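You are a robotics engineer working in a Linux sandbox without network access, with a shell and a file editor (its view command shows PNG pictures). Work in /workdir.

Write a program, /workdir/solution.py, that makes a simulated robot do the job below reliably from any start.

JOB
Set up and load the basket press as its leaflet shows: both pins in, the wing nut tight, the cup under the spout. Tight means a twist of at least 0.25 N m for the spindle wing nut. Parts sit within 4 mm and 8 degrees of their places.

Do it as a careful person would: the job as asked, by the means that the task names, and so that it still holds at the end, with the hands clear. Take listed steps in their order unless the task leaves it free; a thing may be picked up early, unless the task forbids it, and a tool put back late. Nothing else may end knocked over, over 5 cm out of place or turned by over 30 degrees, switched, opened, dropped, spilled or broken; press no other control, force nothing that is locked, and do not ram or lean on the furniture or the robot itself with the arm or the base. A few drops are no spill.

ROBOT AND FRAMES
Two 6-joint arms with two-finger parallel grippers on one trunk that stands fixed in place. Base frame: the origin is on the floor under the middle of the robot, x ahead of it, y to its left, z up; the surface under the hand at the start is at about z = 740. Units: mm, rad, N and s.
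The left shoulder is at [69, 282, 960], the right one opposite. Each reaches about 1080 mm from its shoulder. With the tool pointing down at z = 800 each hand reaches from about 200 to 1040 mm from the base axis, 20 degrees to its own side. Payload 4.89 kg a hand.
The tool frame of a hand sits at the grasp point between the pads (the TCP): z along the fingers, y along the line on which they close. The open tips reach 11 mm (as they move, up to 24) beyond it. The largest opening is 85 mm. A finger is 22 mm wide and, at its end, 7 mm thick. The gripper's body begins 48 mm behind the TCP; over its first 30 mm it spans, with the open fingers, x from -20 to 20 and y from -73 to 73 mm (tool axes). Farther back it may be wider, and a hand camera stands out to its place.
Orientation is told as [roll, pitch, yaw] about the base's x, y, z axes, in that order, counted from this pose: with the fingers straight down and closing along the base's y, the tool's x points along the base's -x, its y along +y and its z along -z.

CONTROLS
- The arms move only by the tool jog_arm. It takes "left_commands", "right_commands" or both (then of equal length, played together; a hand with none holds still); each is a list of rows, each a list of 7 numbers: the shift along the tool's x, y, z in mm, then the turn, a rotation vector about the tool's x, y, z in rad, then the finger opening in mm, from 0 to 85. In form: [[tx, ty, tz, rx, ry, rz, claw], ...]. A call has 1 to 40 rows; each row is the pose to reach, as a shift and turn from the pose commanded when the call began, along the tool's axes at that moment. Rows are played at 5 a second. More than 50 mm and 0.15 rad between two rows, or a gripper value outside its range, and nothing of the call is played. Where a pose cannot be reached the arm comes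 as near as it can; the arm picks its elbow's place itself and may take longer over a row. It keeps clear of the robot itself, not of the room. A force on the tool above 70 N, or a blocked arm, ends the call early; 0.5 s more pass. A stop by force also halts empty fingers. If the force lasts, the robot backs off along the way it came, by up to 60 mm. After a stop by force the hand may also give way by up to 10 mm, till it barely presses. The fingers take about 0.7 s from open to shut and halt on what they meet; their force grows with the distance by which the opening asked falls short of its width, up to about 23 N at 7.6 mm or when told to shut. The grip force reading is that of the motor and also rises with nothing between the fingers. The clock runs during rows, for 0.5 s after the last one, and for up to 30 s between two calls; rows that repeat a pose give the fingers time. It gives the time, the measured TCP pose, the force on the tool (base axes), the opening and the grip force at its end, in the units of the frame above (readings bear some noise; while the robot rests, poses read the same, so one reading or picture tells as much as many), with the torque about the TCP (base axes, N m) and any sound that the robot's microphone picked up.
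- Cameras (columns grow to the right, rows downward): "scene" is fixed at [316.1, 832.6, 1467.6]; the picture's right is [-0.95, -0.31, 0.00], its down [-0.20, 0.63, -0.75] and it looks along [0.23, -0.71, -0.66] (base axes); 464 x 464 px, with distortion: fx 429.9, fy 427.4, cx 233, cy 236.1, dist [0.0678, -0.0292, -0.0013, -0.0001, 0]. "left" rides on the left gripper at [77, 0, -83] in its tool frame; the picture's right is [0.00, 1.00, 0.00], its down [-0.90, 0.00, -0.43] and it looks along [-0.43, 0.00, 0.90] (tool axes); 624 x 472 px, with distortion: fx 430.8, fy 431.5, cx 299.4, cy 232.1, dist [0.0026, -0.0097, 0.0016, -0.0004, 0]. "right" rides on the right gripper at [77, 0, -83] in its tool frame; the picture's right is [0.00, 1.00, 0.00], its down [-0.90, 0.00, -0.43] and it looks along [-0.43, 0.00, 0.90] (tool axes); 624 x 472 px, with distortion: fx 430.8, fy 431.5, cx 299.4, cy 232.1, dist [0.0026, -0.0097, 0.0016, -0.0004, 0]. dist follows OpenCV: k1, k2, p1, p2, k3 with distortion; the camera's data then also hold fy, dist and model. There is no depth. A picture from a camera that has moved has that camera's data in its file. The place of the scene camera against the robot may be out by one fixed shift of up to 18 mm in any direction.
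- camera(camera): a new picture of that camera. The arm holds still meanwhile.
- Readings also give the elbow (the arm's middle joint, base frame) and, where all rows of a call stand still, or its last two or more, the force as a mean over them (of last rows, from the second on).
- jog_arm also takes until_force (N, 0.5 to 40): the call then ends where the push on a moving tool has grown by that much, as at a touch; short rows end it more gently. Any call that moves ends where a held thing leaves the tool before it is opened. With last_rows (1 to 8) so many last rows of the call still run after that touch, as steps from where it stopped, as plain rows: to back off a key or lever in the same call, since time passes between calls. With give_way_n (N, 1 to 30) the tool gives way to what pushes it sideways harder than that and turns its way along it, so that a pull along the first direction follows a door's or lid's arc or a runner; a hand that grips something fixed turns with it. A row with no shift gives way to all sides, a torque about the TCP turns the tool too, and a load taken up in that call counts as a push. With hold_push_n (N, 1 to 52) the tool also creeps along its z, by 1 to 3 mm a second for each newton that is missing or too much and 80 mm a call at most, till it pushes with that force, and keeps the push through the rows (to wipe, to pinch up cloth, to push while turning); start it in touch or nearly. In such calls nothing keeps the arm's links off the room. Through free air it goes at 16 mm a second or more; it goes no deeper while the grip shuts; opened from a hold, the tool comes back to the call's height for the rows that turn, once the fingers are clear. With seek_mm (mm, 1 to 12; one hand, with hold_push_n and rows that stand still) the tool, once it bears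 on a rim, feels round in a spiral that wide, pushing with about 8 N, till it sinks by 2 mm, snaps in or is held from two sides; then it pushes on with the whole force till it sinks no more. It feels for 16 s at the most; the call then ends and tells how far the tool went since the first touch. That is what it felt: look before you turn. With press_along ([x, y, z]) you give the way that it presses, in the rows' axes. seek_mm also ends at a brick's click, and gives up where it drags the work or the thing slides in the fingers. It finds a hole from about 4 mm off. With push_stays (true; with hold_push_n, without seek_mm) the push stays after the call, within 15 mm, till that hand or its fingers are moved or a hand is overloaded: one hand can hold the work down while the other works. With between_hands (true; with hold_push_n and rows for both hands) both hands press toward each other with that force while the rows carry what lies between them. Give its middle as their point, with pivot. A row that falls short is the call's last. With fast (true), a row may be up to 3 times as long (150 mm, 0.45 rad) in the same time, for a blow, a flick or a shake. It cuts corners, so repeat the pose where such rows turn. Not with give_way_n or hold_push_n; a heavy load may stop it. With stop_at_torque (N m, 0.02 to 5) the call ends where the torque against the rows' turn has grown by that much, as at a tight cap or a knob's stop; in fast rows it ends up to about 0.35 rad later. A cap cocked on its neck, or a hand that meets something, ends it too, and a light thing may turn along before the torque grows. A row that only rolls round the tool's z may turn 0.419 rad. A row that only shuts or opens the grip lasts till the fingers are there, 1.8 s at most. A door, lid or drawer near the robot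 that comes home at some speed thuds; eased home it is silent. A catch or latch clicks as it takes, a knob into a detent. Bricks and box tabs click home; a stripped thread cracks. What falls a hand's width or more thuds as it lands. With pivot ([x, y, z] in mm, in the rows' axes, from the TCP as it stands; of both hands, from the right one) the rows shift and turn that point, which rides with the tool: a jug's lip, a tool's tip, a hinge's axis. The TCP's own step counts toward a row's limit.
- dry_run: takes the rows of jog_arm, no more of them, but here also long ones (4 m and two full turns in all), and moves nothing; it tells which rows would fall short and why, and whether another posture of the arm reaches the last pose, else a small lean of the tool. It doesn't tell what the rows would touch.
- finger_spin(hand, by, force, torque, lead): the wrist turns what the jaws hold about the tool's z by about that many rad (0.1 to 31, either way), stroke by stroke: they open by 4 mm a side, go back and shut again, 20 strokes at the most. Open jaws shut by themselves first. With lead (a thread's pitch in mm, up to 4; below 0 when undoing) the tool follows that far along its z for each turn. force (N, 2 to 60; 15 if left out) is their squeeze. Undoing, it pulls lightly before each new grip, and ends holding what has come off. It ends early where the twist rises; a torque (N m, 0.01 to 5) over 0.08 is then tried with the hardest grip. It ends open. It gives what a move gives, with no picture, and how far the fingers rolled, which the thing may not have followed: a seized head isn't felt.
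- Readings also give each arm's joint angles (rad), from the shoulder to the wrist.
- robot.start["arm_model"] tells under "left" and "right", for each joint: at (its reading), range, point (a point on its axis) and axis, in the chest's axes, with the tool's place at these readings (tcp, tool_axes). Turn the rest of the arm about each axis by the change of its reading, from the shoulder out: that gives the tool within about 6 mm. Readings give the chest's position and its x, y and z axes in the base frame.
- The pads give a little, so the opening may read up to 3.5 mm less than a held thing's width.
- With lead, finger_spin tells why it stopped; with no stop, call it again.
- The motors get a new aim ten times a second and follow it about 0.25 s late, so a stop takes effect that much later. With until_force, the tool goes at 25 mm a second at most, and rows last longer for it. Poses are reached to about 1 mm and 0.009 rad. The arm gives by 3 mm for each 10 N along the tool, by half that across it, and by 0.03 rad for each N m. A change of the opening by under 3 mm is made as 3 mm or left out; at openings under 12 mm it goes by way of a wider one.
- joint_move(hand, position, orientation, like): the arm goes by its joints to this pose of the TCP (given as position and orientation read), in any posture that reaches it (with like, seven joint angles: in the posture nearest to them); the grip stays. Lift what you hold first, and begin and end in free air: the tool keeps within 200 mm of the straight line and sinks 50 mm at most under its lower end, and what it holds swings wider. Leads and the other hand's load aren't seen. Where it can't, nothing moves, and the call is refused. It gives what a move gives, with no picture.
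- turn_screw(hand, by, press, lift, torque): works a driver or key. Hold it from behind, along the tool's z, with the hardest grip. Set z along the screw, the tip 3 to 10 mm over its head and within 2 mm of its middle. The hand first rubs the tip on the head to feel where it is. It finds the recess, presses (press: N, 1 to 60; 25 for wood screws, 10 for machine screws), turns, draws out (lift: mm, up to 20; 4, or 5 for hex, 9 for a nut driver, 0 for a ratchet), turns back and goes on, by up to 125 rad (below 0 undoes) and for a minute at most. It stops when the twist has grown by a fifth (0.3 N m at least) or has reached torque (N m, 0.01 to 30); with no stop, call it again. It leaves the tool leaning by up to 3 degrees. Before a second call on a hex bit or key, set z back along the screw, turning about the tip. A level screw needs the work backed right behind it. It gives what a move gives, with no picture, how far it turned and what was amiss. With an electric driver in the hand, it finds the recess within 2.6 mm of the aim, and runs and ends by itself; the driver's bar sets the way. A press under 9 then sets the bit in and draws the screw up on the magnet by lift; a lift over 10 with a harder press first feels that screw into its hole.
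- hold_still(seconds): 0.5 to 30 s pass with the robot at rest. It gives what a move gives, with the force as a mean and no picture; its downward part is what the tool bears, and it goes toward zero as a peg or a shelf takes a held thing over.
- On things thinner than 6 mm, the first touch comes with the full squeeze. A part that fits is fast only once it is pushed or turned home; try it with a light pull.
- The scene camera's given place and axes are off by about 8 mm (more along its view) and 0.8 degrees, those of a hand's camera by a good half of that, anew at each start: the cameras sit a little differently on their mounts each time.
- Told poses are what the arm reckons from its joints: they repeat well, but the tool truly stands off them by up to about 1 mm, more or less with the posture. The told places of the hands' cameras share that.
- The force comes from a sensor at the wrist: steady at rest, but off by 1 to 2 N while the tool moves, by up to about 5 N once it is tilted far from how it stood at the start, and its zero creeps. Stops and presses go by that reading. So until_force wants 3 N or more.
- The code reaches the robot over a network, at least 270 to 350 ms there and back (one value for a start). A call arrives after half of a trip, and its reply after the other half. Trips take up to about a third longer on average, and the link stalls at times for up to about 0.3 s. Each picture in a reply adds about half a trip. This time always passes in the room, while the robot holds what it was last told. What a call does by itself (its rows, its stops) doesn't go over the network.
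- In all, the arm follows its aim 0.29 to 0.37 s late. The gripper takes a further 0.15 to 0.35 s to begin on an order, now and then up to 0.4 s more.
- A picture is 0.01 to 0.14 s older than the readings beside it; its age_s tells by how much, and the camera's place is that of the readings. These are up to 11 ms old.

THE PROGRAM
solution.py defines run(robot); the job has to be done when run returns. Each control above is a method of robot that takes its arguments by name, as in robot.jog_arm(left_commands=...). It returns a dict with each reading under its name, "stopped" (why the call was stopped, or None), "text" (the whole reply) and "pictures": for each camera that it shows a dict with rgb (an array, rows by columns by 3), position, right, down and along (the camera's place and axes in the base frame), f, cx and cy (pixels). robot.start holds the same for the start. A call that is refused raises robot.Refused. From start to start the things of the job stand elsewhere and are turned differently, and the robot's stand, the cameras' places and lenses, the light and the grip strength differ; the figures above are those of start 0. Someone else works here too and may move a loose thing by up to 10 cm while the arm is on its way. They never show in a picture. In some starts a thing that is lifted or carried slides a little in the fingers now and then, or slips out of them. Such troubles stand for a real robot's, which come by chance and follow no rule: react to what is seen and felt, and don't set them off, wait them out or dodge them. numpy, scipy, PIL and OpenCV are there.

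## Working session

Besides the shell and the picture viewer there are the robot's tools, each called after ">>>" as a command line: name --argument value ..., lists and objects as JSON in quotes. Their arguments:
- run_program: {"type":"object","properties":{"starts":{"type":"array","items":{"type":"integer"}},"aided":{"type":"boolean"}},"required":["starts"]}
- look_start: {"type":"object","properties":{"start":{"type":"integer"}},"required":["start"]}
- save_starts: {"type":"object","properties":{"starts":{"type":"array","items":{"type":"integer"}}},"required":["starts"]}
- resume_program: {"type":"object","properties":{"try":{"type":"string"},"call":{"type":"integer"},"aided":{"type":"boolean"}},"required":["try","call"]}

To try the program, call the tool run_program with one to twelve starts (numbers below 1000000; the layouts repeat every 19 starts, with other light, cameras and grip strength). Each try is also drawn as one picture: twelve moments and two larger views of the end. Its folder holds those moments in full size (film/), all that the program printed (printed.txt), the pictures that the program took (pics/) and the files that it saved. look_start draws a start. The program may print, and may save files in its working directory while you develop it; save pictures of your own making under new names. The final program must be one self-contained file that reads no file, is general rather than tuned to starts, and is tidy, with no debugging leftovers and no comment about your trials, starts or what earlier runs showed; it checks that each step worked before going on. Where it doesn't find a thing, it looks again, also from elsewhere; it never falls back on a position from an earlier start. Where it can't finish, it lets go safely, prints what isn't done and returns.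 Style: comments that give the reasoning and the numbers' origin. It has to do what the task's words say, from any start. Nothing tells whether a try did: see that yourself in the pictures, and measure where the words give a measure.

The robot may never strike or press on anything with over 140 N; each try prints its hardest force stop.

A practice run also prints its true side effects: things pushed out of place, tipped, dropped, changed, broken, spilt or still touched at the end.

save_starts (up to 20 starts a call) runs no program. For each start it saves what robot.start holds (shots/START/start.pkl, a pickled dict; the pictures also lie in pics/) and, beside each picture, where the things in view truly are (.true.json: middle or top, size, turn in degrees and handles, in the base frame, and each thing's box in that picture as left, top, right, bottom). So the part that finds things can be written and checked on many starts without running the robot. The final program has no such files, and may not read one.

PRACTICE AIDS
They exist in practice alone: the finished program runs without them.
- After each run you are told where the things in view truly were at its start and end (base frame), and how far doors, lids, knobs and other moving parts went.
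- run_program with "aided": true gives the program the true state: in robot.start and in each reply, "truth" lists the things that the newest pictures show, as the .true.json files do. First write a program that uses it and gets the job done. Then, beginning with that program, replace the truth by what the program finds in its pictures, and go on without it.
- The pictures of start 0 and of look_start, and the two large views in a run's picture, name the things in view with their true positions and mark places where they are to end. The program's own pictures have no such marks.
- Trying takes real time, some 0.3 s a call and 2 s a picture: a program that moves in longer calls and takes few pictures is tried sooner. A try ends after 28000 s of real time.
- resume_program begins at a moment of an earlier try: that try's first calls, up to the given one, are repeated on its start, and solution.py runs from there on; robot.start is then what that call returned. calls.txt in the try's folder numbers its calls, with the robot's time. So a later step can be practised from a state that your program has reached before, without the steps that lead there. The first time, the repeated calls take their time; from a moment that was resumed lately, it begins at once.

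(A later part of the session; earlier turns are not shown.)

```bash
cd /workdir && cat src/e_find.py src/f_body.py
```

```text
# --------------------------------------------------------------------------------------
# Finding: the pictures are laid out as maps of level planes, and each kind's outline is
# slid and turned over the maps of the heights at which its edges lie.
# --------------------------------------------------------------------------------------
class Kind:
    """A sort of thing: its shape, how it rests on the table, and how often it repeats in a turn.

    patches: points on it, with the tint that they show against the table's and its scatter.
    """

    def __init__(self, name, shape, patches, repeats=1, rest=np.eye(4), cell=2.0):
        self.name, self.shape, self.patches = name, shape, patches
        self.repeats, self.rest, self.cell = repeats, rest, cell
        seen = shape.seen_from(apply(inv(rest), 3000 * UP))
        points, along = apply(rest, shape.points[seen]), shape.along[seen] @ rest[:3, :3].T
        points[:, 2] = np.round(points[:, 2] / (3 * cell)) * 3 * cell
        share = (points[:, 2] == points[:, 2:]).mean(1)
        keep = (np.abs(along[:, 2]) < 0.5) & (share > 0.1)  # level edges, at the main heights
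        self.points, self.headings = points[keep], np.arctan2(along[keep, 1], along[keep, 0])

    def likeness(self, poses, views, masks):
        """From 0 to 1 for each pose: how well the colours there suit this kind."""
        poses, result = np.array(poses), 1.0
        for spots, middle, scatter in self.patches:
            points = np.einsum("nij,kj->nki", poses[:, :3, :3], spots) + poses[:, None, :3, 3]
            total, count = 0.03, 0.1  # what no view shows is in doubt
            for view, mask in zip(views, masks):
                seen = cv2.remap(mask, view.project(points).astype(np.float32), None, cv2.INTER_NEAREST)
                misfit = (((view.tints(points) - middle) / scatter) ** 2).sum(2)
                total, count = total + (seen / (1 + misfit / 12) ** 2).mean(1), count + seen.mean(1)
            result = result * total / count
        return result ** (1 / len(self.patches))


def ring(radius, z, sweep=np.pi, y=0.0, count=10):
    return np.c_[arc(radius, -sweep, sweep, (0, y), count), np.full(count, z)]


def half_kind(name, lug_top, lug_tint):
    lugs = np.vstack([ring(5.8, lug_top, y=y) for y in (-POST_Y, POST_Y)])
    return Kind(name, basket_half(lug_top), [(lugs, lug_tint, (0.2, 0.06, 0.06))], cell=3.0)


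# The tints are medians over hand pictures in many lights. Glossy things scatter widely.
GREY, GREY_SCATTER = (-0.18, 0.13), (0.05, 0.05)
BLACK_HALF = half_kind("black-hooped half", BLACK_LUG_TOP, (-0.35, -0.11, 0.11))
SILVER_HALF = half_kind("silver-hooped half", SILVER_LUG_TOP, (0.55, -0.2, 0.17))
MASH_BAG = Kind("mash bag", BAG, [(ring(radius, BAG_HEIGHT, 1.1), (-0.3, 0.2, 0.27), (0.2, 0.07, 0.04))
                                  for radius in (20, 36)], cell=3.0)
HALF_MOON = Kind("half-moon board", BOARD, [(ring(30, BOARD_HEIGHT, 1.3), (0.45, -0.12, 0), (0.17, 0.06, 0.08))], cell=3.0)
PRESS_BLOCK = Kind("press block", BLOCK, [(np.linspace((-28, 0, 26), (28, 0, 26), 9), (-0.1, -0.05, 0.07), (0.4, 0.09, 0.06))]
                   + [(np.linspace((-30, y, 0), (30, y, 0), 9), (-0.2, 0, 0), (0.4, 0.06, 0.06)) for y in (-30, 30)], 2)
THRUST_PLATE = Kind("thrust plate", PLATE, [(ring(27, 8), (0.1, 0.38, 0.11), (0.35, 0.22, 0.05))], 0)
WING_NUT = Kind("wing nut", NUT, [(ring(11, 22), (-0.3, *GREY), (0.35, *GREY_SCATTER))], 2)
MUST_CUP = Kind("cup", CUP, [(ring(12, 32), (0.2, *GREY), (0.3, *GREY_SCATTER))], 0)
BASKET_PIN = Kind("pin", PIN, [(np.linspace((-2, -4, 9), (-2, 4, 9), 7), (0.2, 0, -0.45), (0.3, 0.1, 0.17)),
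                               (np.linspace((0, 0, -24), (0, 0, -6), 7), (0.45, *GREY), (0.3, *GREY_SCATTER))],
                  rest=pose((0, 0, 7), (0, np.pi / 2, 0)))
PIN_HOLDER = Kind("pin block", PIN_BLOCK, [(ring(12, 22), (0.42, -0.1, -0.03), (0.17, 0.06, 0.08))], 2)
THE_PRESS = Kind("press", PRESS, [(ring(40, FLOOR), (0.1, 0.4, 0.11), (0.4, 0.3, 0.08))], cell=5.0)
EASEL_REST = pose((-96.5, 0, 0), (np.pi / 2, 0, 0))


def best_turns(maps, points, values, cell, period):
    """Slide and turn points over the maps of their heights; per cell, the best sum and its yaw.

    values(yaw) gives the vector that each point is multiplied with.
    """
    radius = np.linalg.norm(points[:, :2], axis=1).max()
    half, turns = int(radius / cell) + 2, int(period * radius / (2 * cell)) + 1
    maps = {z: cv2.copyMakeBorder(field, *[half] * 4, cv2.BORDER_CONSTANT) for z, field in maps.items()}
    best, best_yaw = -np.inf, 0.0
    for yaw in np.arange(turns) * period / turns:
        cells, weights, score = np.rint(turned(points[:, :2], yaw) / cell).astype(int) + half, values(yaw), 0
        for z, field in maps.items():
            pattern, here = np.zeros((2 * half + 1, 2 * half + 1, *field.shape[2:]), np.float32), points[:, 2] == z
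            np.add.at(pattern, tuple(cells[here].T), weights[here])
            score = score + cv2.matchTemplate(field, pattern, cv2.TM_CCORR) / len(points)
        best, best_yaw = np.maximum(best, score), np.where(score > best, yaw, best_yaw)
    return best, best_yaw


class Chart:
    """Bird's-eye maps of the part of the table between two corners, made from several views."""

    def __init__(self, views, low, high, table, others=()):
        self.views, self.low, self.high, self.table, self.others = views, low, high, table, others
        self.masks = [view.open_pixels(others) for view in views]
        self.layers = {}

    def grid(self, cell, height=0.0):
        x, y = np.meshgrid(*(np.arange(self.low[k], self.high[k], cell) for k in (0, 1)), indexing="ij")
        return np.dstack([x, y, np.full(x.shape, self.table + height)])

    def laid_out(self, images, cell, height):
        """Each view's image on the plane at that height, and where on it the view has sight."""
        points = self.grid(cell, height)
        for view, image, mask in zip(self.views, images, self.masks):
            pixels = view.project(points).astype(np.float32)
            blur = 0.35 * cell * view.focal[0] / max(view.eye[2] - points[0, 0, 2], 100)
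            yield (cv2.remap(cv2.GaussianBlur(image, (0, 0), blur), pixels, None, cv2.INTER_LINEAR),
                   cv2.erode(cv2.remap(mask, pixels, None, cv2.INTER_NEAREST), None))

    def edges(self, cell, height):
        """Per cell the edge there, as a vector at twice its angle and at most 1 long."""
        if (cell, height) not in self.layers:
            total, count = 0, 0
            for colour, seen in self.laid_out([view.image for view in self.views], cell, height):
                x, y = (cv2.Sobel(colour, -1, *order, scale=1 / 8) for order in ((0, 1), (1, 0)))
                edge = np.dstack([(y * y - x * x).sum(2), -2 * (x * y).sum(2)])
                edge /= np.linalg.norm(edge, axis=2, keepdims=True) + (2.5 * EDGE_FLOOR) ** 2
                total, count = total + edge * seen[..., None], count + seen[..., None]
            self.layers[cell, height] = (total / np.maximum(count, 1)).astype(np.float32)
        return self.layers[cell, height]

    def matches(self, kind):
        """Poses of a kind on the table that suit the edges and the colours, the likeliest first."""
        def doubled(yaw):
            return np.c_[np.cos(2 * (kind.headings + yaw)), np.sin(2 * (kind.headings + yaw))]

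        maps = {z: self.edges(kind.cell, z) for z in set(kind.points[:, 2])}
        best, yaws = best_turns(maps, kind.points, doubled, kind.cell, kind.repeats and 2 * np.pi / kind.repeats)
        peaks = np.nonzero((best == ndimage.maximum_filter(best, 3)) & (best > 0.08))
        poses = [flat(*place, yaw) @ kind.rest for place, yaw in zip(self.grid(kind.cell)[peaks], yaws[peaks])]
        if not poses:
            return []
        scores = best[peaks] * kind.likeness(poses, self.views, self.masks)
        return [poses[k] for k in np.argsort(-scores)[:300] if scores[k] > 0.4 * scores.max()]

    def find(self, kind, others):
        """(quality, pose) of what looks like a kind and overlaps none of the others, the best first."""
        tried, found = [], []
        for guess in self.matches(kind):
            repeated = any(d < 10 and a < 0.3 for d, a in (gap(guess, T) for T in tried))
            if len(tried) < 10 and not repeated and not overlaps(kind.shape, guess, others):
                tried.append(guess)
                T, support = fit(kind.shape, guess, self.views, (1.5 * kind.cell, 1.5 * kind.cell, 0.01, 1e-5, 1e-5, 0.12), others)
                found.append((support * kind.likeness([T], self.views, self.masks)[0] ** 0.5, T))
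        kept = []
        for quality, T in sorted(found, key=lambda pair: -pair[0]):
            if not overlaps(kind.shape, T, others + [(kind.shape, U) for _, U in kept]):
                kept.append((quality, T))
        return kept

    def easel(self):
        """The pose of an easel that covers white paper and has table round it, or None."""
        cell, images = 10.0, []
        for view in self.views:
            bright, red, blue = np.moveaxis(tint(view.image) - view.lens.wood, -1, 0)
            paper, warm = (bright > 0.1) & (red < -0.14) & (blue > 0.09), (red > -0.08) & (blue < 0.07)
            images.append(np.float32(paper - 2.0 * warm))
        spots = [(x, 0) for x in range(10, 190, 35)] + [(z * 150 / 265, z) for z in (40, 80, 120, 160, 200, 250)]
        on = [(x, z, y) for x, z in spots for y in range(-200, 201, 20)]
        beside = [(x, 0, y) for x in (-15, 208) for y in range(-200, 201, 20)]
        beside += [(x, z, y) for x, z in spots for y in (-225, 225)]
        points, signs = np.round(apply(EASEL_REST, on + beside)), np.repeat((1, -1), (len(on), len(beside)))
        maps = {z: np.clip(sum(votes * seen for votes, seen in self.laid_out(images, cell, z)), -1, 1)
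                for z in set(points[:, 2])}
        best, yaws = best_turns(maps, points, lambda yaw: signs, cell, 2 * np.pi)
        peak = np.unravel_index(best.argmax(), best.shape)
        if best[peak] < 0.18:  # the table round any patch that is hidden gives about 0.1
            return None
        # The paper does not tell front from back; the edges do.
        fits = [fit(EASEL, flat(*self.grid(cell)[peak], yaws[peak] + turn) @ EASEL_REST, self.views,
                    (10, 10, 0.01, 1e-5, 1e-5, 0.05), self.others) for turn in (0, np.pi)]
        return max(fits, key=lambda pair: pair[1])[0]

    def bare(self, cell=4.0):
        """The places on the table, and how far from each the nearest edge or strange colour is."""
        odd, plain = 0, 0
        for view, (colour, seen) in zip(self.views, self.laid_out([view.image for view in self.views], cell, 0)):
            tints = tint(colour) - view.lens.wood
            slope = np.hypot(*np.gradient(tints[..., 0]))
            strange = (np.abs(tints[..., 1:]).max(2) > 0.09) | (slope > 0.1)
            odd, plain = odd + seen * strange, plain + seen * ~strange
        return self.grid(cell), ndimage.distance_transform_edt(np.pad(plain > odd, 1))[1:-1, 1:-1] * cell


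def overlaps(shape, T, others):
    """Whether a good part of the shape would lie in one of the (shape, pose) pairs, or the reverse."""
    def sunk(distances):
        return (distances < -1.5).mean() > 0.1 or (distances < 2).mean() > 0.5

    return any(sunk(a.distance(apply(D, b.points[::5])))
               for other, U in others
               if np.linalg.norm(apply(T, shape.middle) - apply(U, other.middle)) < shape.radius + other.radius
               for a, b, D in ((shape, other, inv(T) @ U), (other, shape, inv(U) @ T)))


def learn_wood(views, table):
    """Note each camera's tint of the table, which fills most of what it sees."""
    spots = np.array([(x, y, table) for x in range(400, 900, 10) for y in range(-450, 450, 10)])
    for lens in {view.lens for view in views}:
        seen = [view.sample(view.project(spots)[None])[0][view.shows(spots)] for view in views if view.lens is lens]
        lens.wood = tint(np.median(np.vstack(seen), 0))


# --------------------------------------------------------------------------------------
# The robot's body: gripper outline (measured from pictures of one hand) and arm geometry.
# --------------------------------------------------------------------------------------
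WIDE = 85.0
FINGER = Shape(Solid(box(-11.5, 11.5, 0, 7.5), -38, 0.5, edges=""),
               Solid(box(-11.5, 11.5, 7, 14), -38, -5, edges=""),
               Solid(box(-16, 16, -2, 34), -58, -34, edges=""))


def tip_reach(opening):
    """How far the fingertips stand past the TCP: they swing on a 57 mm link, from 11 to 24.7."""
    return np.sqrt(57.15 ** 2 - (opening / 2 - 5.2) ** 2) - 32.4


def finger_poses(opening):
    return [flat(yaw=turn) @ pose((0, opening / 2, tip_reach(opening))) for turn in (0, np.pi)]


def beads(a, b, radius, spacing=None):
    """Balls (x, y, z, radius) that fill the rod from a to b."""
    a, b = np.array(a, float), np.array(b, float)
    count = int(np.linalg.norm(b - a) / (spacing or 0.7 * radius)) + 2
    return np.c_[np.linspace(a, b, count), np.full(count, float(radius))]


@functools.lru_cache(maxsize=None)
def gripper_balls(opening):
    """The gripper as balls in the tool's frame; the radii hold a margin, none at the pads."""
    y, tip = opening / 2, tip_reach(opening)
    knuckle = (66 - 0.08 * (WIDE - opening), -88 + 0.27 * (WIDE - opening))
    side = [beads((x, y + dy, tip), (x, y + dy, tip - 37), 0, 5)
            for x in (-11, -5.5, 0, 5.5, 11) for dy in (0, 7)]
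    side += [beads((x, y + 13, tip - 7), (x, y + 13, tip - 37), 0.5, 6) for x in (-8, 0, 8)]
    for x in (-1, 1):
        side += [beads((7 * x, y + 7, tip - 44), (7 * x, y + 25, tip - 48), 8.5),
                 beads((7 * x, y + 25, tip - 48), (7 * x, *knuckle), 8.5),
                 beads((8 * x, y + 7, tip - 44), (13 * x, 13, -77), 8.5)]
    side += [beads((0, 6, -66), (0, 26, -84), 19)]
    side = np.vstack(side)
    return np.vstack([side, side * (1, -1, 1, 1), beads((0, 0, -125), (0, 0, -200), 44),
                      beads((-36, 0, -100), (-36, 0, -110), 26), beads((45, 0, -118), (82, 0, -100), 22)])


class Kinematics:
    """A six-joint arm with an offset wrist, in the posture it starts in (elbow up)."""

    def __init__(self, model, chest, outward):
        points = apply(chest, model["point"])
        self.base, self.outward = points[0], outward
        self.limits = np.array(model["range"], float)[[0, 1, 3, 4, 5, 6]]
        self.shoulder_in = np.linalg.norm(points[1] - points[0])
        self.wrist_in = np.linalg.norm(points[5] - points[4])
        self.forearm = np.linalg.norm(points[4] - points[3])
        across = unit(points[0] - points[1])
        self.elbow_in = (points[0] - points[3]) @ across
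        self.upper_arm = np.linalg.norm(np.cross(points[3] - points[1], across))
        axis = chest[:3, :3] @ np.array(model["axis"][5], float)
        tcp = apply(chest, model["tcp"])
        self.wrist_link = abs((points[6] - points[5]) @ axis)
        self.tool_length = np.linalg.norm(np.cross(tcp - points[5], axis))

    def _frame(self, heading):
        return np.array([np.cos(heading), np.sin(heading), 0]), np.array([-np.sin(heading), np.cos(heading), 0])

    def solve(self, T, slack=0.05):
        """Joint angles for a tool pose, or None if it lies out of reach or near a joint's end."""
        axis = T[:3, 2]
        wrist = T[:3, 3] - self.tool_length * axis - self.base
        offset, distance = self.elbow_in + self.wrist_in, np.hypot(wrist[0], wrist[1])
        if distance < 1.5 * offset:
            return None
        heading = np.arctan2(wrist[1], wrist[0]) + self.outward * np.arcsin(offset / distance)
        ahead, left = self._frame(heading)
        swing = np.arccos(np.clip(-self.outward * axis @ left, -1, 1))
        if not 0.35 < swing < np.pi - 0.35:  # the wrist is singular with the tool along `left`
            return None
        link = unit(np.cross(axis, left))
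        forward, rise = (wrist - self.wrist_link * link) @ ahead, (wrist - self.wrist_link * link)[2]
        bend = (forward ** 2 + rise ** 2 - self.upper_arm ** 2 - self.forearm ** 2) / (2 * self.upper_arm * self.forearm)
        if not -1 < bend < np.cos(0.2 + slack):  # an arm almost straight follows badly
            return None
        elbow = np.arccos(bend)
        shoulder = np.arctan2(forward, rise) - np.arctan2(self.forearm * np.sin(elbow),
                                                          self.upper_arm + self.forearm * bend)
        pitch = np.arctan2(-link[2], link @ ahead)
        roll = np.arctan2(np.cross(-link, T[:3, 0]) @ axis, -link @ T[:3, 0])
        joints = np.array([-self.outward * heading, shoulder, elbow, shoulder + elbow - pitch, swing,
                           -self.outward * roll])
        inside = (joints > self.limits[:, 0] + slack) & (joints < self.limits[:, 1] - slack)
        return joints if inside.all() else None

    def chain(self, joints):
        """Elbow, the three wrist points, the sideways direction and the tool's pose."""
        ahead, left = self._frame(-self.outward * joints[0])
        inward = -self.outward * left
        shoulder, fore, pitch = joints[1], joints[1] + joints[2], joints[1] + joints[2] - joints[3]
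        elbow = self.base + self.elbow_in * inward + self.upper_arm * (np.sin(shoulder) * ahead + np.cos(shoulder) * UP)
        first = elbow + self.forearm * (np.sin(fore) * ahead + np.cos(fore) * UP)
        second = first + self.wrist_in * inward
        link = np.cos(pitch) * ahead - np.sin(pitch) * UP
        third = second + self.wrist_link * link
        axis = np.sin(joints[4]) * np.cross(left, link) + np.cos(joints[4]) * inward
        T = np.eye(4)
        T[:3] = np.c_[-link, np.cross(link, axis), axis, third + self.tool_length * axis]
        return elbow, first, second, third, inward, T @ flat(yaw=-self.outward * joints[5])

    def tool(self, joints):
        return self.chain(joints)[-1]

    def balls(self, joints):
        """The arm as balls, each some 8 mm thicker than its link; the first rows are the wrist's."""
        elbow, first, second, third, inward, T = self.chain(joints)
        link, upper = unit(third - second), elbow + (self.shoulder_in - self.elbow_in) * inward
        wrist = np.vstack([beads(second - 20 * link, third, 50), beads(third - 20 * T[:3, 2], third + 40 * T[:3, 2], 48),
                           beads(first - 15 * inward, second, 50)])
        links = np.vstack([beads(elbow, first, 52), beads(elbow, upper + 15 * inward, 68),
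                           beads(upper, self.base + self.shoulder_in * inward, 66),
                           beads(self.base + self.shoulder_in * inward, self.base, 72),
                           beads(self.base, self.base - 160 * UP, 80)])
        return wrist, links
```

```bash
cd /workdir && cat src/g_arm.py
```

```text
# --------------------------------------------------------------------------------------
# Moving: what stands in the way, and arms that go round it.
# --------------------------------------------------------------------------------------
FAR = 40.0  # clearances are only worked out up to this
TRAVEL_MARGIN = 15.0


class Trouble(Exception):
    """A step did not work out; the caller may try it another way."""


class Stuck(Exception):
    """The job cannot go on."""


class Surprise(Trouble):
    """The hand felt something else than it should have, near a point."""

    def __init__(self, point, message):
        super().__init__(message)
        self.point = point


class Lost(Surprise):
    """A thing is no longer where it was thought to be."""

    def __init__(self, thing, message):
        super().__init__(thing.middle, message)
        self.thing = thing


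class Thing:
    """Something on the table, with the pose at which it was last seen or left."""

    def __init__(self, shape, T, kind=None, margin=0.0):
        self.shape, self.pose, self.kind, self.margin = shape, T, kind, margin
        self.place = None  # the place in the press that it fills
        self.failed = []  # the grasps that did not work on it

    @property
    def middle(self):
        return apply(self.pose, self.shape.middle)

    def balls(self):
        points = self.shape.points[::len(self.shape.points) // 200 + 1]
        return np.c_[points, np.zeros(len(points))]


def moved(T, balls):
    return np.c_[apply(T, balls[:, :3]), balls[:, 3]]


def ball_gap(a, b):
    return (cdist(a[:, :3], b[:, :3]) - a[:, 3:] - b[:, 3]).min()


class World:
    def __init__(self, table):
        self.table = table
        self.unseen = 290.0  # till the table is surveyed, anything may stand a leaflet high on it
        self.things, self.press = [], None

    def clearance(self, balls, ignore=(), table=True):
        """The least distance of the balls from the table and from the things on it."""
        points, radii = balls[:, :3], balls[:, 3]
        least = FAR
        if table:
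            over = points[:, 0] > 200  # the table begins in front of the robot's stand
            least = (points[over, 2] - radii[over]).min(initial=np.inf) - self.table - self.unseen
        for thing in self.things:
            if thing not in ignore:
                near = np.linalg.norm(points - thing.middle, axis=1) - radii < thing.shape.radius + FAR
                if near.any():
                    distance = thing.shape.distance(apply(inv(thing.pose), points[near]))
                    least = min(least, (distance - radii[near]).min() - thing.margin)
        return min(least, FAR)

    def bulk(self, ignore=()):
        return [(thing.shape, thing.pose) for thing in self.things if thing not in ignore]


class Arm:
    def __init__(self, robot, side, world):
        self.robot, self.side, self.world = robot, side, world
        self.outward = 1 if side == "left" else -1
        chest = pose(robot.start["chest position"])
        chest[:3, :3] = np.array(robot.start["chest axes"]).T
        self.kinematics = Kinematics(robot.start["arm_model"][side], chest, self.outward)
        self.lens, self.other = Lens(), None
        self.held, self.hold, self.grasp = None, None, None  # hold: its pose in the tool's frame
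        self.note(robot.start)
        self.aim, self.asked_opening = self.tool, WIDE  # what was last commanded
        self.mount = inv(self.tool) @ View(robot.start["pictures"][side], self.lens).told

    # ---- readings and pictures
    def note(self, reply):
        def reading(name):
            return np.array(reply[f"{self.side}_{name}"], float)

        self.tool = pose(reading("position"), Rotation.from_euler("xyz", reading("orientation")).as_rotvec()) @ TOOL_DOWN
        self.joints = reading("joint angles")[[0, 1, 3, 4, 5, 6]]
        self.force, self.torque = reading("force"), reading("wrist_torque")
        self.opening, self.squeeze = float(reading("opening")), float(reading("grasp_force"))
        self.stopped = reply["stopped"]
        if self.held:
            self.held.pose = self.tool @ self.hold

    def fingers(self):
        return [(FINGER, self.tool @ T) for T in finger_poses(min(self.opening, WIDE))]

    def look(self):
        picture = self.robot.camera(camera=self.side)["pictures"][self.side]
        return View(picture, self.lens, self.fingers() + self.other.fingers())

    def aimed(self, target, distance, heading=0.0, slant=0.0):
        """The tool pose from which the camera sees the target, slanting by that much toward heading."""
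        camera = flat(*target, heading) @ pose(turn=(0, -slant, 0)) @ TOOL_DOWN @ flat(z=-distance, yaw=np.pi / 2)
        return camera @ inv(self.mount @ self.lens.offset)

    def downward(self):
        """The way down, along the tool's axes."""
        return [float(-part) for part in self.aim[2, :3]]

    # ---- plain moves
    def send(self, poses, opening=None, **options):
        """Play tool poses as rows; returns why it stopped early, if it did."""
        if opening is not None:
            self.asked_opening = float(np.clip(opening, 0, WIDE))
        poses = list(poses)
        while poses:
            rows = []
            while poses and len(rows) < 40:
                step = inv(self.aim) @ poses[0]
                if rows and np.linalg.norm(turn_of(step)) > 3.1416:  # a rotation vector wraps at pi
                    break
                rows.append([*map(float, step[:3, 3]), *map(float, turn_of(step)), self.asked_opening])
                last = poses.pop(0)
            reply = self.robot.jog_arm(**{f"{self.side}_commands": rows}, **options)
            self.note(reply)
            self.other.note(reply)
            self.aim = self.tool if self.stopped or "hold_push_n" in options else last
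            if self.held and self.opening < self.grasp.width / 2:
                thing, self.held = self.held, None
                raise Lost(thing, f"the {thing.kind.name} slipped out of the fingers")
            if self.stopped:
                break
        return self.stopped

    def line(self, goal, step=25.0, opening=None, **options):
        distance, angle = gap(self.aim, goal)
        count = int(max(distance / step, angle / 0.12)) + 1
        return self.send([between(self.aim, goal, (k + 1) / count) for k in range(count)], opening, **options)

    def rise(self, *heights):
        """Go straight up through these heights, one row each."""
        self.send([shifted(self.aim, height * UP) for height in heights])

    def grip(self, opening):
        self.send([self.aim] * 2, opening)

    # ---- planned moves
    def body(self):
        """This arm as balls, for the other one to keep off."""
        return np.vstack([*self.kinematics.balls(self.joints), beads(self.tool[:3, 3], apply(self.tool, (0, 0, -110)), 100)])

    def clearance(self, path, opening, load=None, ignore=()):
        """The least clearance along a list of joint angles; load: balls in the tool's frame."""
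        gripper, other = gripper_balls(round(opening)), self.other.body()
        balls, least = [], FAR
        for joints in path:
            wrist, links = self.kinematics.balls(joints)
            T = self.kinematics.tool(joints)
            hand = moved(T, gripper if load is None else np.vstack([gripper, load]))
            bulky = hand[hand[:, 3] > 8]
            least = min(least, ball_gap(bulky, links) + 10, ball_gap(np.vstack([bulky, wrist, links]), other))
            balls += [hand, wrist, links]
        return min(least, self.world.clearance(np.vstack(balls), (self.held, *ignore)))

    def room(self, T, opening, ignore=()):
        """The clearance at one tool pose, as if the other arm were away; the tips may near the table."""
        joints = self.kinematics.solve(T, slack=0.12)
        if joints is None:
            return -np.inf
        hand, (wrist, links) = moved(T, gripper_balls(round(opening))), self.kinematics.balls(joints)
        bulky = hand[hand[:, 3] > 8]
        if hand[:, 2].min() < self.world.table + 0.4:
            return -np.inf
        return min(ball_gap(bulky, links) + 10, self.world.clearance(np.vstack([bulky, wrist, links]), ignore),
                   self.world.clearance(hand[hand[:, 3] <= 8], ignore, table=False))

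    def sweep(self, start, end, step, turn):
        """Joint angles from start to end, so close that the tool moves by step and turn at most."""
        tools = [self.kinematics.tool(joints) for joints in np.linspace(start, end, 7)]
        count = 6 * max(max(d / step, a / turn) for d, a in map(gap, tools, tools[1:]))
        return np.linspace(start, end, int(count) + 2)

    def route(self, goal, opening):
        """A short chain of joint angles to the goal that keeps clear of everything."""
        solve, load = self.kinematics.solve, moved(self.hold, self.held.balls()) if self.held else None
        ends = [self.joints, solve(goal, slack=0.0)]
        if ends[1] is None:
            raise Trouble("a pose lies out of reach")
        margins = [min(TRAVEL_MARGIN, self.clearance([end], opening, load) - 1) for end in ends]
        if margins[1] < -1:
            raise Trouble("a pose is not clear")
        nodes, blocked, free = list(ends), set(), set()
        rng = np.random.default_rng(1)
        for scatter in (0, 0.15, 0.3, 0.5):
            # Waypoints: raised, and where the reach gives out drawn in toward the shoulder.
            for share, rise in itertools.product((0, 0.5, 1), (50, 110, 180, 260, 340)):
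                T = self.kinematics.tool(ends[0] + share * (ends[1] - ends[0]) + rng.normal(size=6) * scatter)
                back = unit((self.kinematics.base - T[:3, 3]) * (1, 1, 0))
                options = (solve(shifted(T, rise * UP + pull * back)) for pull in (0, 60, 130, 220))
                joints = next((option for option in options if option is not None), None)
                if joints is not None and self.clearance([joints], opening, load) > TRAVEL_MARGIN:
                    nodes.append(joints)
            places = np.array([self.kinematics.tool(joints)[:3, 3] for joints in nodes])
            costs = cdist(places, places) + 60 * cdist(nodes, nodes) + 30
            while True:
                chain = cheapest_chain(costs, blocked)
                if chain is None:
                    break
                for leg in zip(chain, chain[1:]):
                    if leg not in free:
                        margin = min([TRAVEL_MARGIN] + [margins[k] for k in leg if k < 2])
                        path = self.sweep(nodes[leg[0]], nodes[leg[1]], 15, 0.12)
                        if self.clearance(path, opening, load) < margin:
                            blocked.add(leg)
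                            break
                        free.add(leg)
                else:
                    return [nodes[k] for k in chain]
        raise Trouble("no clear way")

    def travel(self, goal, opening=None):
        opening = self.asked_opening if opening is None else opening
        chain = self.route(goal, self.opening if self.held else max(opening, self.opening))
        step = 30 if self.held else 45  # a row may be 50 mm and 0.15 rad
        path = np.vstack([self.sweep(a, b, step, 0.13)[1:] for a, b in zip(chain, chain[1:])])
        poses = [self.aim] + [self.kinematics.tool(joints) for joints in path]
        # Ease in and out.
        poses = [between(poses[0], poses[1], 0.35)] + poses[1:-1] + [between(poses[-2], goal, 0.7), goal]
        self.send(poses, opening)
        if self.stopped or gap(self.tool, goal)[0] > 12:
            raise Trouble(f"the {self.side} arm did not get there ({self.stopped})")
        # Rows count from the commanded pose, which is not told after a stop. In free air the
        # reading lies within half a millimetre of it, which keeps the aim from drifting.
        self.aim = between(self.aim, self.tool, 0.5)


def cheapest_chain(costs, blocked):
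    """Dijkstra from node 0 to node 1, leaving out the blocked legs."""
    queue, done = [(0.0, (0,))], set()
    while queue:
        cost, chain = heapq.heappop(queue)
        here = chain[-1]
        if here == 1:
            return chain
        if here not in done:
            done.add(here)
            for there in range(len(costs)):
                if there not in done and (here, there) not in blocked:
                    heapq.heappush(queue, (cost + costs[here, there], chain + (there,)))
    return None
```

```bash
cd /workdir && cat src/h_plan.py src/i_bench.py
```

```text
# --------------------------------------------------------------------------------------
# Planning: where each part goes, the ways to hold it, and the choice among them.
# --------------------------------------------------------------------------------------
HOVER = 85.0  # from this far behind a grasp, the part lies in the middle of the hand's picture
LEANS = np.radians([0, 12, -12, 24, -24, 36, -36, 48, -48])


class Grasp:
    """A way to hold a part: the tool's pose in the part's frame, and the width between the pads."""

    def __init__(self, tool, width, play, cost):
        self.tool, self.width, self.cost = tool, width, cost
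        self.opening = min(WIDE, width + 2 * play)  # on the way to the part
        self.release = min(WIDE, width + 7)


def pinches(spot, heading, width, bite, cost=0.0, leans=LEANS, play=6.0, rest=np.eye(4)):
    """Grasps from above that close on a spot along a level line, leaning about that line.

    The pads' lowest corner ends bite mm under the spot; a leaning pad meets the spot near that
    corner. Spot and heading are those of the part as it rests.
    """
    grasps = []
    for lean in leans:
        aside = 9.6 * np.sin(lean)
        depth = (bite - (11 - abs(aside)) * abs(np.sin(lean))) / np.cos(lean)
        tool = (inv(rest) @ flat(*spot, heading - np.pi / 2) @ TOOL_DOWN @ pose(turn=(0, lean, 0))
                @ pose((aside, 0, depth - tip_reach(width))))
        grasps += [Grasp(tool @ flat(yaw=flip), width, play, cost + 1.5 * lean ** 2) for flip in (0, np.pi)]
    return grasps


# A half is held by its wall, at a gap between two staves, so that each pad lies on both.
HALF_GRASPS = [grasp for k in range(-3, 4) for bite, cost in ((12, 0), (6, 0.5))
               for grasp in pinches((*turned(np.array([56.3, 0]), k * np.pi / 10), HALF_HEIGHT - 9), k * np.pi / 10,
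                                    7.5, bite, cost + 0.06 * k * k, LEANS[:7], play=7)]
GRASPS = {
    BLACK_HALF: HALF_GRASPS,
    SILVER_HALF: HALF_GRASPS,
    # Bags and boards are held across, beside the notch, where the inner finger clears the spindle.
    MASH_BAG: [grasp for y in (-26, -22, 22, 26)
               for grasp in pinches((24.5, y, BAG_HEIGHT - 12), 0, 46, 9, 0.1 * (abs(y) - 22), play=8)],
    HALF_MOON: [grasp for y in (-26, -22, 22, 26)
                for grasp in pinches((25, y, 8), 0, 48, 6, 0.1 * (abs(y) - 22))],
    PRESS_BLOCK: pinches((0, 0, 15), 0, 73.4, 7) + [
        grasp for x in (-24, 0, 24) for grasp in pinches((x, 0, 16), np.pi / 2, 21.4, 8, 0.3 + abs(x) / 50)],
    THRUST_PLATE: [grasp for k in range(12) for grasp in pinches((0, 0, 16), k * np.pi / 12, 32, 5.5)],
    WING_NUT: pinches((0, 0, 13), np.pi / 2, 28.4, 8) + pinches((0, 0, 14), 0, 59.2, 7, 0.5),
    MUST_CUP: [grasp for k in range(12) for grasp in pinches((0, 0, 30), k * np.pi / 12, 47, 8)],
    # A pin lies flat and has to stand: the hand leans by about 45 degrees for either.
    BASKET_PIN: pinches((10, 0, 7), np.pi / 2, 14, 5.5, leans=np.radians([0, 15, -15, 30, -30, 38, -38, 45, -45, 54, -54]),
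                        rest=BASKET_PIN.rest),
}


class Place:
    """Where a part belongs, in the press's frame.

    mouth: the height from which on the part has to be well lined up.
    drop: the fingers do not fit into the basket beside this part, so they let go at its rim.
    entry: the part comes down that far to the side of its place and then moves in.
    thread: the part is let go that far above its place, and then screwed down.
    """

    def __init__(self, name, kind, T, mouth, drop=False, entry=(0, 0, 0), thread=0.0):
        self.name, self.kind, self.pose, self.mouth = name, kind, T, mouth
        self.drop, self.entry, self.thread = drop, np.array(entry, float), thread
        self.free_turn = kind is BASKET_PIN or kind is WING_NUT or not kind.repeats
        count = 24 if self.free_turn else kind.repeats
        self.variants = [T @ flat(z=thread, yaw=2 * np.pi * k / count) for k in range(count)]
        self.thing, self.done = None, False

    def error(self, T):
        """How far the middle of a part at T is from its place (mm), and how far it is turned (rad)."""
        D, middle = inv(self.pose) @ T, self.kind.shape.middle
        turn = 0.0 if self.free_turn else wrap(yaw_of(D), 2 * np.pi / self.kind.repeats)
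        return np.linalg.norm(apply(D, middle) - middle), np.hypot(turn, tilt_of(D))


BOARD_LEVEL = FLOOR + BAG_HEIGHT
BLOCK_LEVEL = BOARD_LEVEL + BOARD_HEIGHT
PLATE_LEVEL = BLOCK_LEVEL + BLOCK_HEIGHT
NUT_LEVEL = PLATE_LEVEL + PLATE_HEIGHT
FIRST_TURN = 1.5  # the nut is turned this far onto the thread before it is let go


def leaflet():
    """The leaflet's steps in their order. The back of the press is its side away from the spout."""
    sides = (("back", 0), ("front", np.pi))
    return [
        Place("black-hooped half", BLACK_HALF, flat(z=FLOOR), FLOOR + 3),
        # The halves meet with hardly a gap, and the tray leaves 8 mm round them.
        Place("silver-hooped half", SILVER_HALF, flat(z=FLOOR, yaw=np.pi), FLOOR + 3, entry=(-4, 0, 0)),
        *(Place(f"{name} pin", BASKET_PIN, flat(0, y, FLOOR + SILVER_LUG_TOP), FLOOR + SILVER_LUG_TOP)
          for name, y in (("first", -POST_Y), ("second", POST_Y))),
        *(Place(f"{name} mash bag", MASH_BAG, flat(z=FLOOR, yaw=yaw), RIM, drop=True) for name, yaw in sides),
        *(Place(f"{name} board", HALF_MOON, flat(z=BOARD_LEVEL, yaw=yaw), RIM, drop=True) for name, yaw in sides),
        *(Place(f"{name} block", PRESS_BLOCK, flat(0, y, BLOCK_LEVEL), RIM) for name, y in (("first", 20), ("second", -20))),
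        Place("thrust plate", THRUST_PLATE, flat(z=PLATE_LEVEL), SPINDLE_TOP),
        Place("wing nut", WING_NUT, flat(z=NUT_LEVEL), SPINDLE_TOP, thread=SPINDLE_TOP - 4 - NUT_LEVEL),
        # The spout overhangs the cup's rim by 9 mm.
        Place("cup", MUST_CUP, flat(CUP_X, 0, CUP_LEVEL), CUP_LEVEL, entry=(-15, 0, 0))]


def tightness(room):
    """What a clearance costs: nothing from 8 mm on, and under 1 mm it will not do."""
    return np.inf if room < 1 else max(0.0, 8 - room) ** 2 / 16


def strain(arm, T):
    """What a posture costs: a nearly straight elbow or a wrist near its end leaves no way to correct."""
    joints = arm.kinematics.solve(T, slack=0.12)
    if joints is None:
        return np.inf
    return 2 * max(0.0, 0.7 - joints[2]) + max(0.0, abs(joints[5]) - 2.4) + max(0.0, abs(joints[4] - np.pi / 2) - 0.7)


def slant_of(T):
    """How far the z axis of a tool or camera is from pointing straight down."""
    return np.pi - tilt_of(T)


def taking_cost(arm, thing, grasp):
    """The cost of taking a thing where it lies."""
    tool = thing.pose @ grasp.tool
    cost = strain(arm, tool) + 2 * max(0.0, slant_of(tool @ arm.mount) - 0.5) ** 2  # steep views measure best
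    cost += 2 * thing.failed.count(grasp)
    for T, opening, ignore in ((tool, grasp.opening, ()), (tool, grasp.width, (thing,)),
                               (tool @ flat(z=-25), grasp.opening, ()), (tool @ flat(z=-55), grasp.opening, ()),
                               (tool @ flat(z=-HOVER), WIDE, ()), (shifted(tool, 40 * UP), grasp.width, (thing,)),
                               (shifted(tool, 100 * UP), grasp.width, (thing,))):
        if cost < np.inf:
            cost += tightness(arm.room(T, opening, ignore) + 3 * (T is not tool))
    return cost


def release_pose(world, place, target, hold, width):
    """The pose at which a part is let go that lies at hold in the tool's frame."""
    if place is None or not place.drop:
        return target
    tips = apply(target @ inv(hold), gripper_balls(round(width))[:, :3])[:, 2].min()
    return shifted(target, max(0.0, world.press.pose[2, 3] + RIM + 1.5 - tips) * UP)


def giving_cost(arm, thing, grasp, target, place=None):
    """The cost of bringing a thing down to a pose, in the press or on the table."""
    world = arm.world
    tool = release_pose(world, place, target, inv(grasp.tool), grasp.width) @ grasp.tool
    ignore = [thing]
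    if place and place.drop:
        ignore += [other for other in world.things if other.place and other.kind in (BLACK_HALF, SILVER_HALF)]
    rise = max(60.0, world.press.pose[2, 3] + SPINDLE_TOP + 20 - target[2, 3]) if place else 100.0
    cost = strain(arm, tool) + 0.03 * (tool[2, 3] - (target @ grasp.tool)[2, 3])
    steps = [shifted(tool, height * UP) for height in (0, 25, rise)]
    if place and place.entry.any():
        steps += [shifted(T, world.press.pose[:3, :3] @ place.entry) for T in steps]
    if place and place.thread:
        steps += [target @ flat(z=z, yaw=-turn) @ grasp.tool
                  for z, turn in ((0, FIRST_TURN / 2), (0, FIRST_TURN), (60, FIRST_TURN))]
    for T in steps:
        if cost < np.inf:
            cost += tightness(arm.room(T, grasp.release, ignore) + 3 * (T[2, 3] > tool[2, 3] + 1))
    return cost


def cheapest(options, bound=np.inf):
    """The (cost, choice) that costs least, of (least cost, choice, function that gives the rest)."""
    best = (bound, None)
    for least, choice, rest in sorted(options, key=lambda option: option[0]):
        if least < best[0]:
            best = min(best, (least + rest(), choice), key=lambda pair: pair[0])
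    return best


def direct_move(arms, thing, targets, place=None):
    """The cheapest (cost, (arm, grasp, target)) that brings a thing to one of the targets in one go."""
    def options():
        for arm, grasp in itertools.product(arms, GRASPS[thing.kind]):
            if strain(arm, thing.pose @ grasp.tool) < np.inf:
                taking = functools.lru_cache(functools.partial(taking_cost, arm, thing, grasp))
                for target in targets:
                    def rest(taking=taking, arm=arm, grasp=grasp, target=target):
                        return taking() + (giving_cost(arm, thing, grasp, target, place) if taking() < np.inf else 0)

                    yield grasp.cost, (arm, grasp, target), rest

    return cheapest(options())


def way_round(arms, thing, targets, place, spots):
    """The cheapest (cost, (arm, grasp, pose)) that lays a thing where a direct move can follow."""
    holds = list(itertools.product(arms, GRASPS[thing.kind]))

    def usable(cost_of):
        costs = [(grasp.cost + cost_of(arm, grasp), arm, grasp) for arm, grasp in holds]
        return sorted((entry for entry in costs if entry[0] < np.inf), key=lambda entry: entry[0])

    firsts = usable(lambda arm, grasp: taking_cost(arm, thing, grasp))
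    seconds = usable(lambda arm, grasp: min(giving_cost(arm, thing, grasp, T, place) for T in targets))
    best, start = (np.inf, None), thing.pose
    for T in spots if firsts and seconds else ():
        thing.pose = T
        first = cheapest((cost, (arm, grasp, T), functools.partial(giving_cost, arm, thing, grasp, T))
                         for cost, arm, grasp in firsts)
        if first[1]:
            second = cheapest((cost, arm, functools.partial(taking_cost, arm, thing, grasp)) for cost, arm, grasp in seconds)
            best = min(best, (first[0] + second[0], first[1]), key=lambda pair: pair[0])
        if best[0] < firsts[0][0] + seconds[0][0] + 1.5:
            break
    thing.pose = start
    return best


# --------------------------------------------------------------------------------------
# Knowing the table: a survey with both hand cameras, and a fresh look before each grasp.
# --------------------------------------------------------------------------------------
TABLE = 740.0
AREA = np.array([(250, -700), (1200, 700)])  # all that the arms can reach of the table
STOCK = {SILVER_HALF: 1, BLACK_HALF: 1, MASH_BAG: 2, HALF_MOON: 2, THRUST_PLATE: 1, WING_NUT: 1,
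         MUST_CUP: 1, BASKET_PIN: 2, PIN_HOLDER: 1, PRESS_BLOCK: 2}
FOUND = 0.3  # the least quality of a find; true ones have 0.35 to 0.8


class Bench:
    """The two arms, and what they know of the table."""

    def __init__(self, robot):
        self.world = World(TABLE)
        self.arms = [Arm(robot, side, self.world) for side in ("left", "right")]
        self.arms[0].other, self.arms[1].other = self.arms[::-1]
        self.floor_plan = None

    def park(self, arm):
        aside = flat(340, arm.outward * 600, self.world.table + 400) @ TOOL_DOWN
        if gap(arm.tool, aside)[0] > 20:
            arm.travel(aside, WIDE)

    def visit(self, arm, T):
        """The view from a tool pose, in a list that is empty if the arm cannot get there."""
        try:
            self.park(arm.other)
            arm.travel(T, WIDE)
        except Trouble:
            return []
        return [arm.look()]

    def sweep_table(self, shift=0.0):
        """Views of the whole table from above; the hand turns between them, for the calibration."""
        views = []
        for arm in self.arms:
            for x, y, heading, slant in ((400, 450, 0.2, 0), (420, 130, -0.9, 0), (670, 110, 0.6, 0.1), (950, 120, -0.5, 0.5),
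                                         (900, 450, 0.1, 0.4), (640, 520, 1.2, 0.2)):
                target = (x + shift, arm.outward * (y - shift), self.world.table)
                views += self.visit(arm, arm.aimed(target, 490, arm.outward * heading + shift / 100, slant))
        return views

    def look_round(self, arm, target, distance, count, slants=(-0.5, -0.15, 0.2, 0.55), start=None):
        """Views of a point from as different sides as the arm can reach, beginning near the pose start."""
        def apart(A, B):
            return np.dot(gap(A @ arm.mount, B @ arm.mount), (1, 60))

        start = arm.tool if start is None else start
        easels = [(thing.shape, thing.pose) for thing in self.world.things if thing.shape is EASEL]
        options = [arm.aimed(target, distance, heading, slant)
                   for heading in np.arange(12) * np.pi / 6 for slant in slants]
        options = [T for T in options if arm.room(T, WIDE) > 20 and not any(
            shape.hides(apply(inv(U), [target]), (inv(U) @ T @ arm.mount)[:3, 3])[0] for shape, U in easels)]
        views, visited = [], []
        while options and len(views) < count:
            ranks = [-min(apart(T, U) for U in visited) if visited else apart(T, start) for T in options]
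            visited.append(options.pop(int(np.argmin(ranks))))
            views += self.visit(arm, visited[-1])
        return views

    def look_at(self, target, distance, count):
        """Views of a point by the nearer arm, and by the other one as far as they are too few."""
        views = []
        for arm in sorted(self.arms, key=lambda arm: np.linalg.norm(target - arm.kinematics.base)):
            views += self.look_round(arm, target, distance, count - len(views))
        return views

    def survey(self):
        """Find the press, set the cameras right on it, then find the easels and the parts."""
        world, views = self.world, []
        for shift in (0, 90, -70):
            views += self.sweep_table(shift)
            learn_wood(views, world.table)
            guesses = Chart(views, *AREA, world.table).matches(THE_PRESS)[:1]
            if guesses:
                press = fit(PRESS, guesses[0], views, (5, 5, 0.01, 1e-5, 1e-5, 0.04))[0]
                press, support = calibrate(press, views, (10, 8, 6, 5, 4, 3, 3))
                if support > 0.5:
                    break
        else:
            raise Trouble("the press was not found")
        world.press = Thing(PRESS, press)
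        world.things = [world.press]
        while len(world.things) < 5:
            T = Chart(views, *(AREA + ((0, -300), (100, 300))), world.table, world.bulk([world.press])).easel()
            if T is None:
                break
            world.things.append(Thing(EASEL, T, margin=3.0))
        world.unseen = HALF_HEIGHT + 10  # no loose part is taller
        # Only close views tell a camera's shift from its turn.
        for arm in self.arms[::-1]:
            views += self.look_round(arm, apply(press, (-30, 0, 70)), 235, 5)
        world.press.pose = calibrate(press, views, (12, 10, 8, 6, 5, 4, 3, 3, 2, 2))[0]
        world.table = world.press.pose[2, 3]
        self.floor_plan = self.take_stock(views, *AREA).bare()
        world.unseen = 0.0

    def take_stock(self, views, low, high):
        """Add the missing parts that these views show between two corners."""
        world = self.world
        chart = Chart(views, low, high, world.table, [(thing.shape, thing.pose) for thing in world.things if thing.shape is EASEL])
        for kind, count in STOCK.items():
            missing = count - sum(thing.kind is kind for thing in world.things)
            if missing:
                world.things += [Thing(kind.shape, T, kind) for quality, T in chart.find(kind, world.bulk())[:missing]
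                                 if quality > FOUND]
        return chart

    def review(self, point):
        """Look round a point, where something may have been moved or have fallen."""
        world = self.world
        spot = np.array([*point[:2], world.table])
        world.unseen = HALF_HEIGHT + 10
        views = self.look_at(spot, 400, 3)
        world.unseen = 0.0
        for thing in [thing for thing in world.things if thing.kind and not thing.place]:
            if np.linalg.norm(thing.middle - spot) < 160 and views:
                try:
                    self.see_again(thing, views)
                except Lost:
                    world.things.remove(thing)
        self.take_stock(views, spot - 240, spot + 240)

    def search(self, kind):
        """Look over the whole table for a loose part of a kind."""
        world = self.world
        for shift in (60, -50):
            world.unseen = HALF_HEIGHT + 10
            self.take_stock(self.sweep_table(shift), *AREA)
            world.unseen = 0.0
            if any(thing.kind is kind and not thing.place for thing in world.things):
                return
        raise Stuck(f"a {kind.name} was not found")

    def see_again(self, thing, views):
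        """Fit a loose thing anew."""
        kind, world = thing.kind, self.world
        axes = thing.pose @ inv(kind.rest)
        axes[:3, 3] = thing.middle
        # Only two views tell whether it lies flat or with one end on something.
        spread = (3, 3, 2, 1e-5, 0.08, 0.1) if kind is BASKET_PIN and len(views) > 1 else (3, 3, 0.3, 1e-5, 1e-5, 0.08)
        T, support = fit(thing.shape, thing.pose, views, spread, world.bulk([thing]), axes)
        if support * kind.likeness([T], views, [view.open_pixels() for view in views])[0] ** 0.5 < FOUND:
            raise Lost(thing, f"the {kind.name} is not where it had been")
        thing.pose = T

    def see_press(self, views):
        """The press as these views have it: this takes out what the arm is off by in this posture."""
        press = self.world.press
        T, support = fit(PRESS, press.pose, views, (0.8, 0.8, 0.4, 1e-5, 1e-5, 0.002), self.world.bulk([press]))
        return T if support > 0.4 else press.pose

    def free_spots(self, thing):
        """Poses on bare table, clear of all else, in which a thing can be laid down; near ones first."""
        places, room = (array[::10, ::10] for array in self.floor_plan)
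        places = places[room > thing.shape.radius + 10]
        middle = np.array([520, 0, self.world.table])  # both arms reach well here
        order = np.argsort(np.linalg.norm(places - middle, axis=1) + 0.3 * np.linalg.norm(places - thing.middle, axis=1))
        clear = [place for place in places[order] if FAR <= self.world.clearance(
            np.array([(*place + 20 * UP, thing.shape.radius)]), [thing], table=False)]
        rest = thing.kind.rest
        centred = shifted(rest, -apply(rest, thing.shape.middle) * (1, 1, 0))
        return [flat(*place, yaw) @ centred for place in clear[:12] for yaw in np.arange(8) * np.pi / 4]
```

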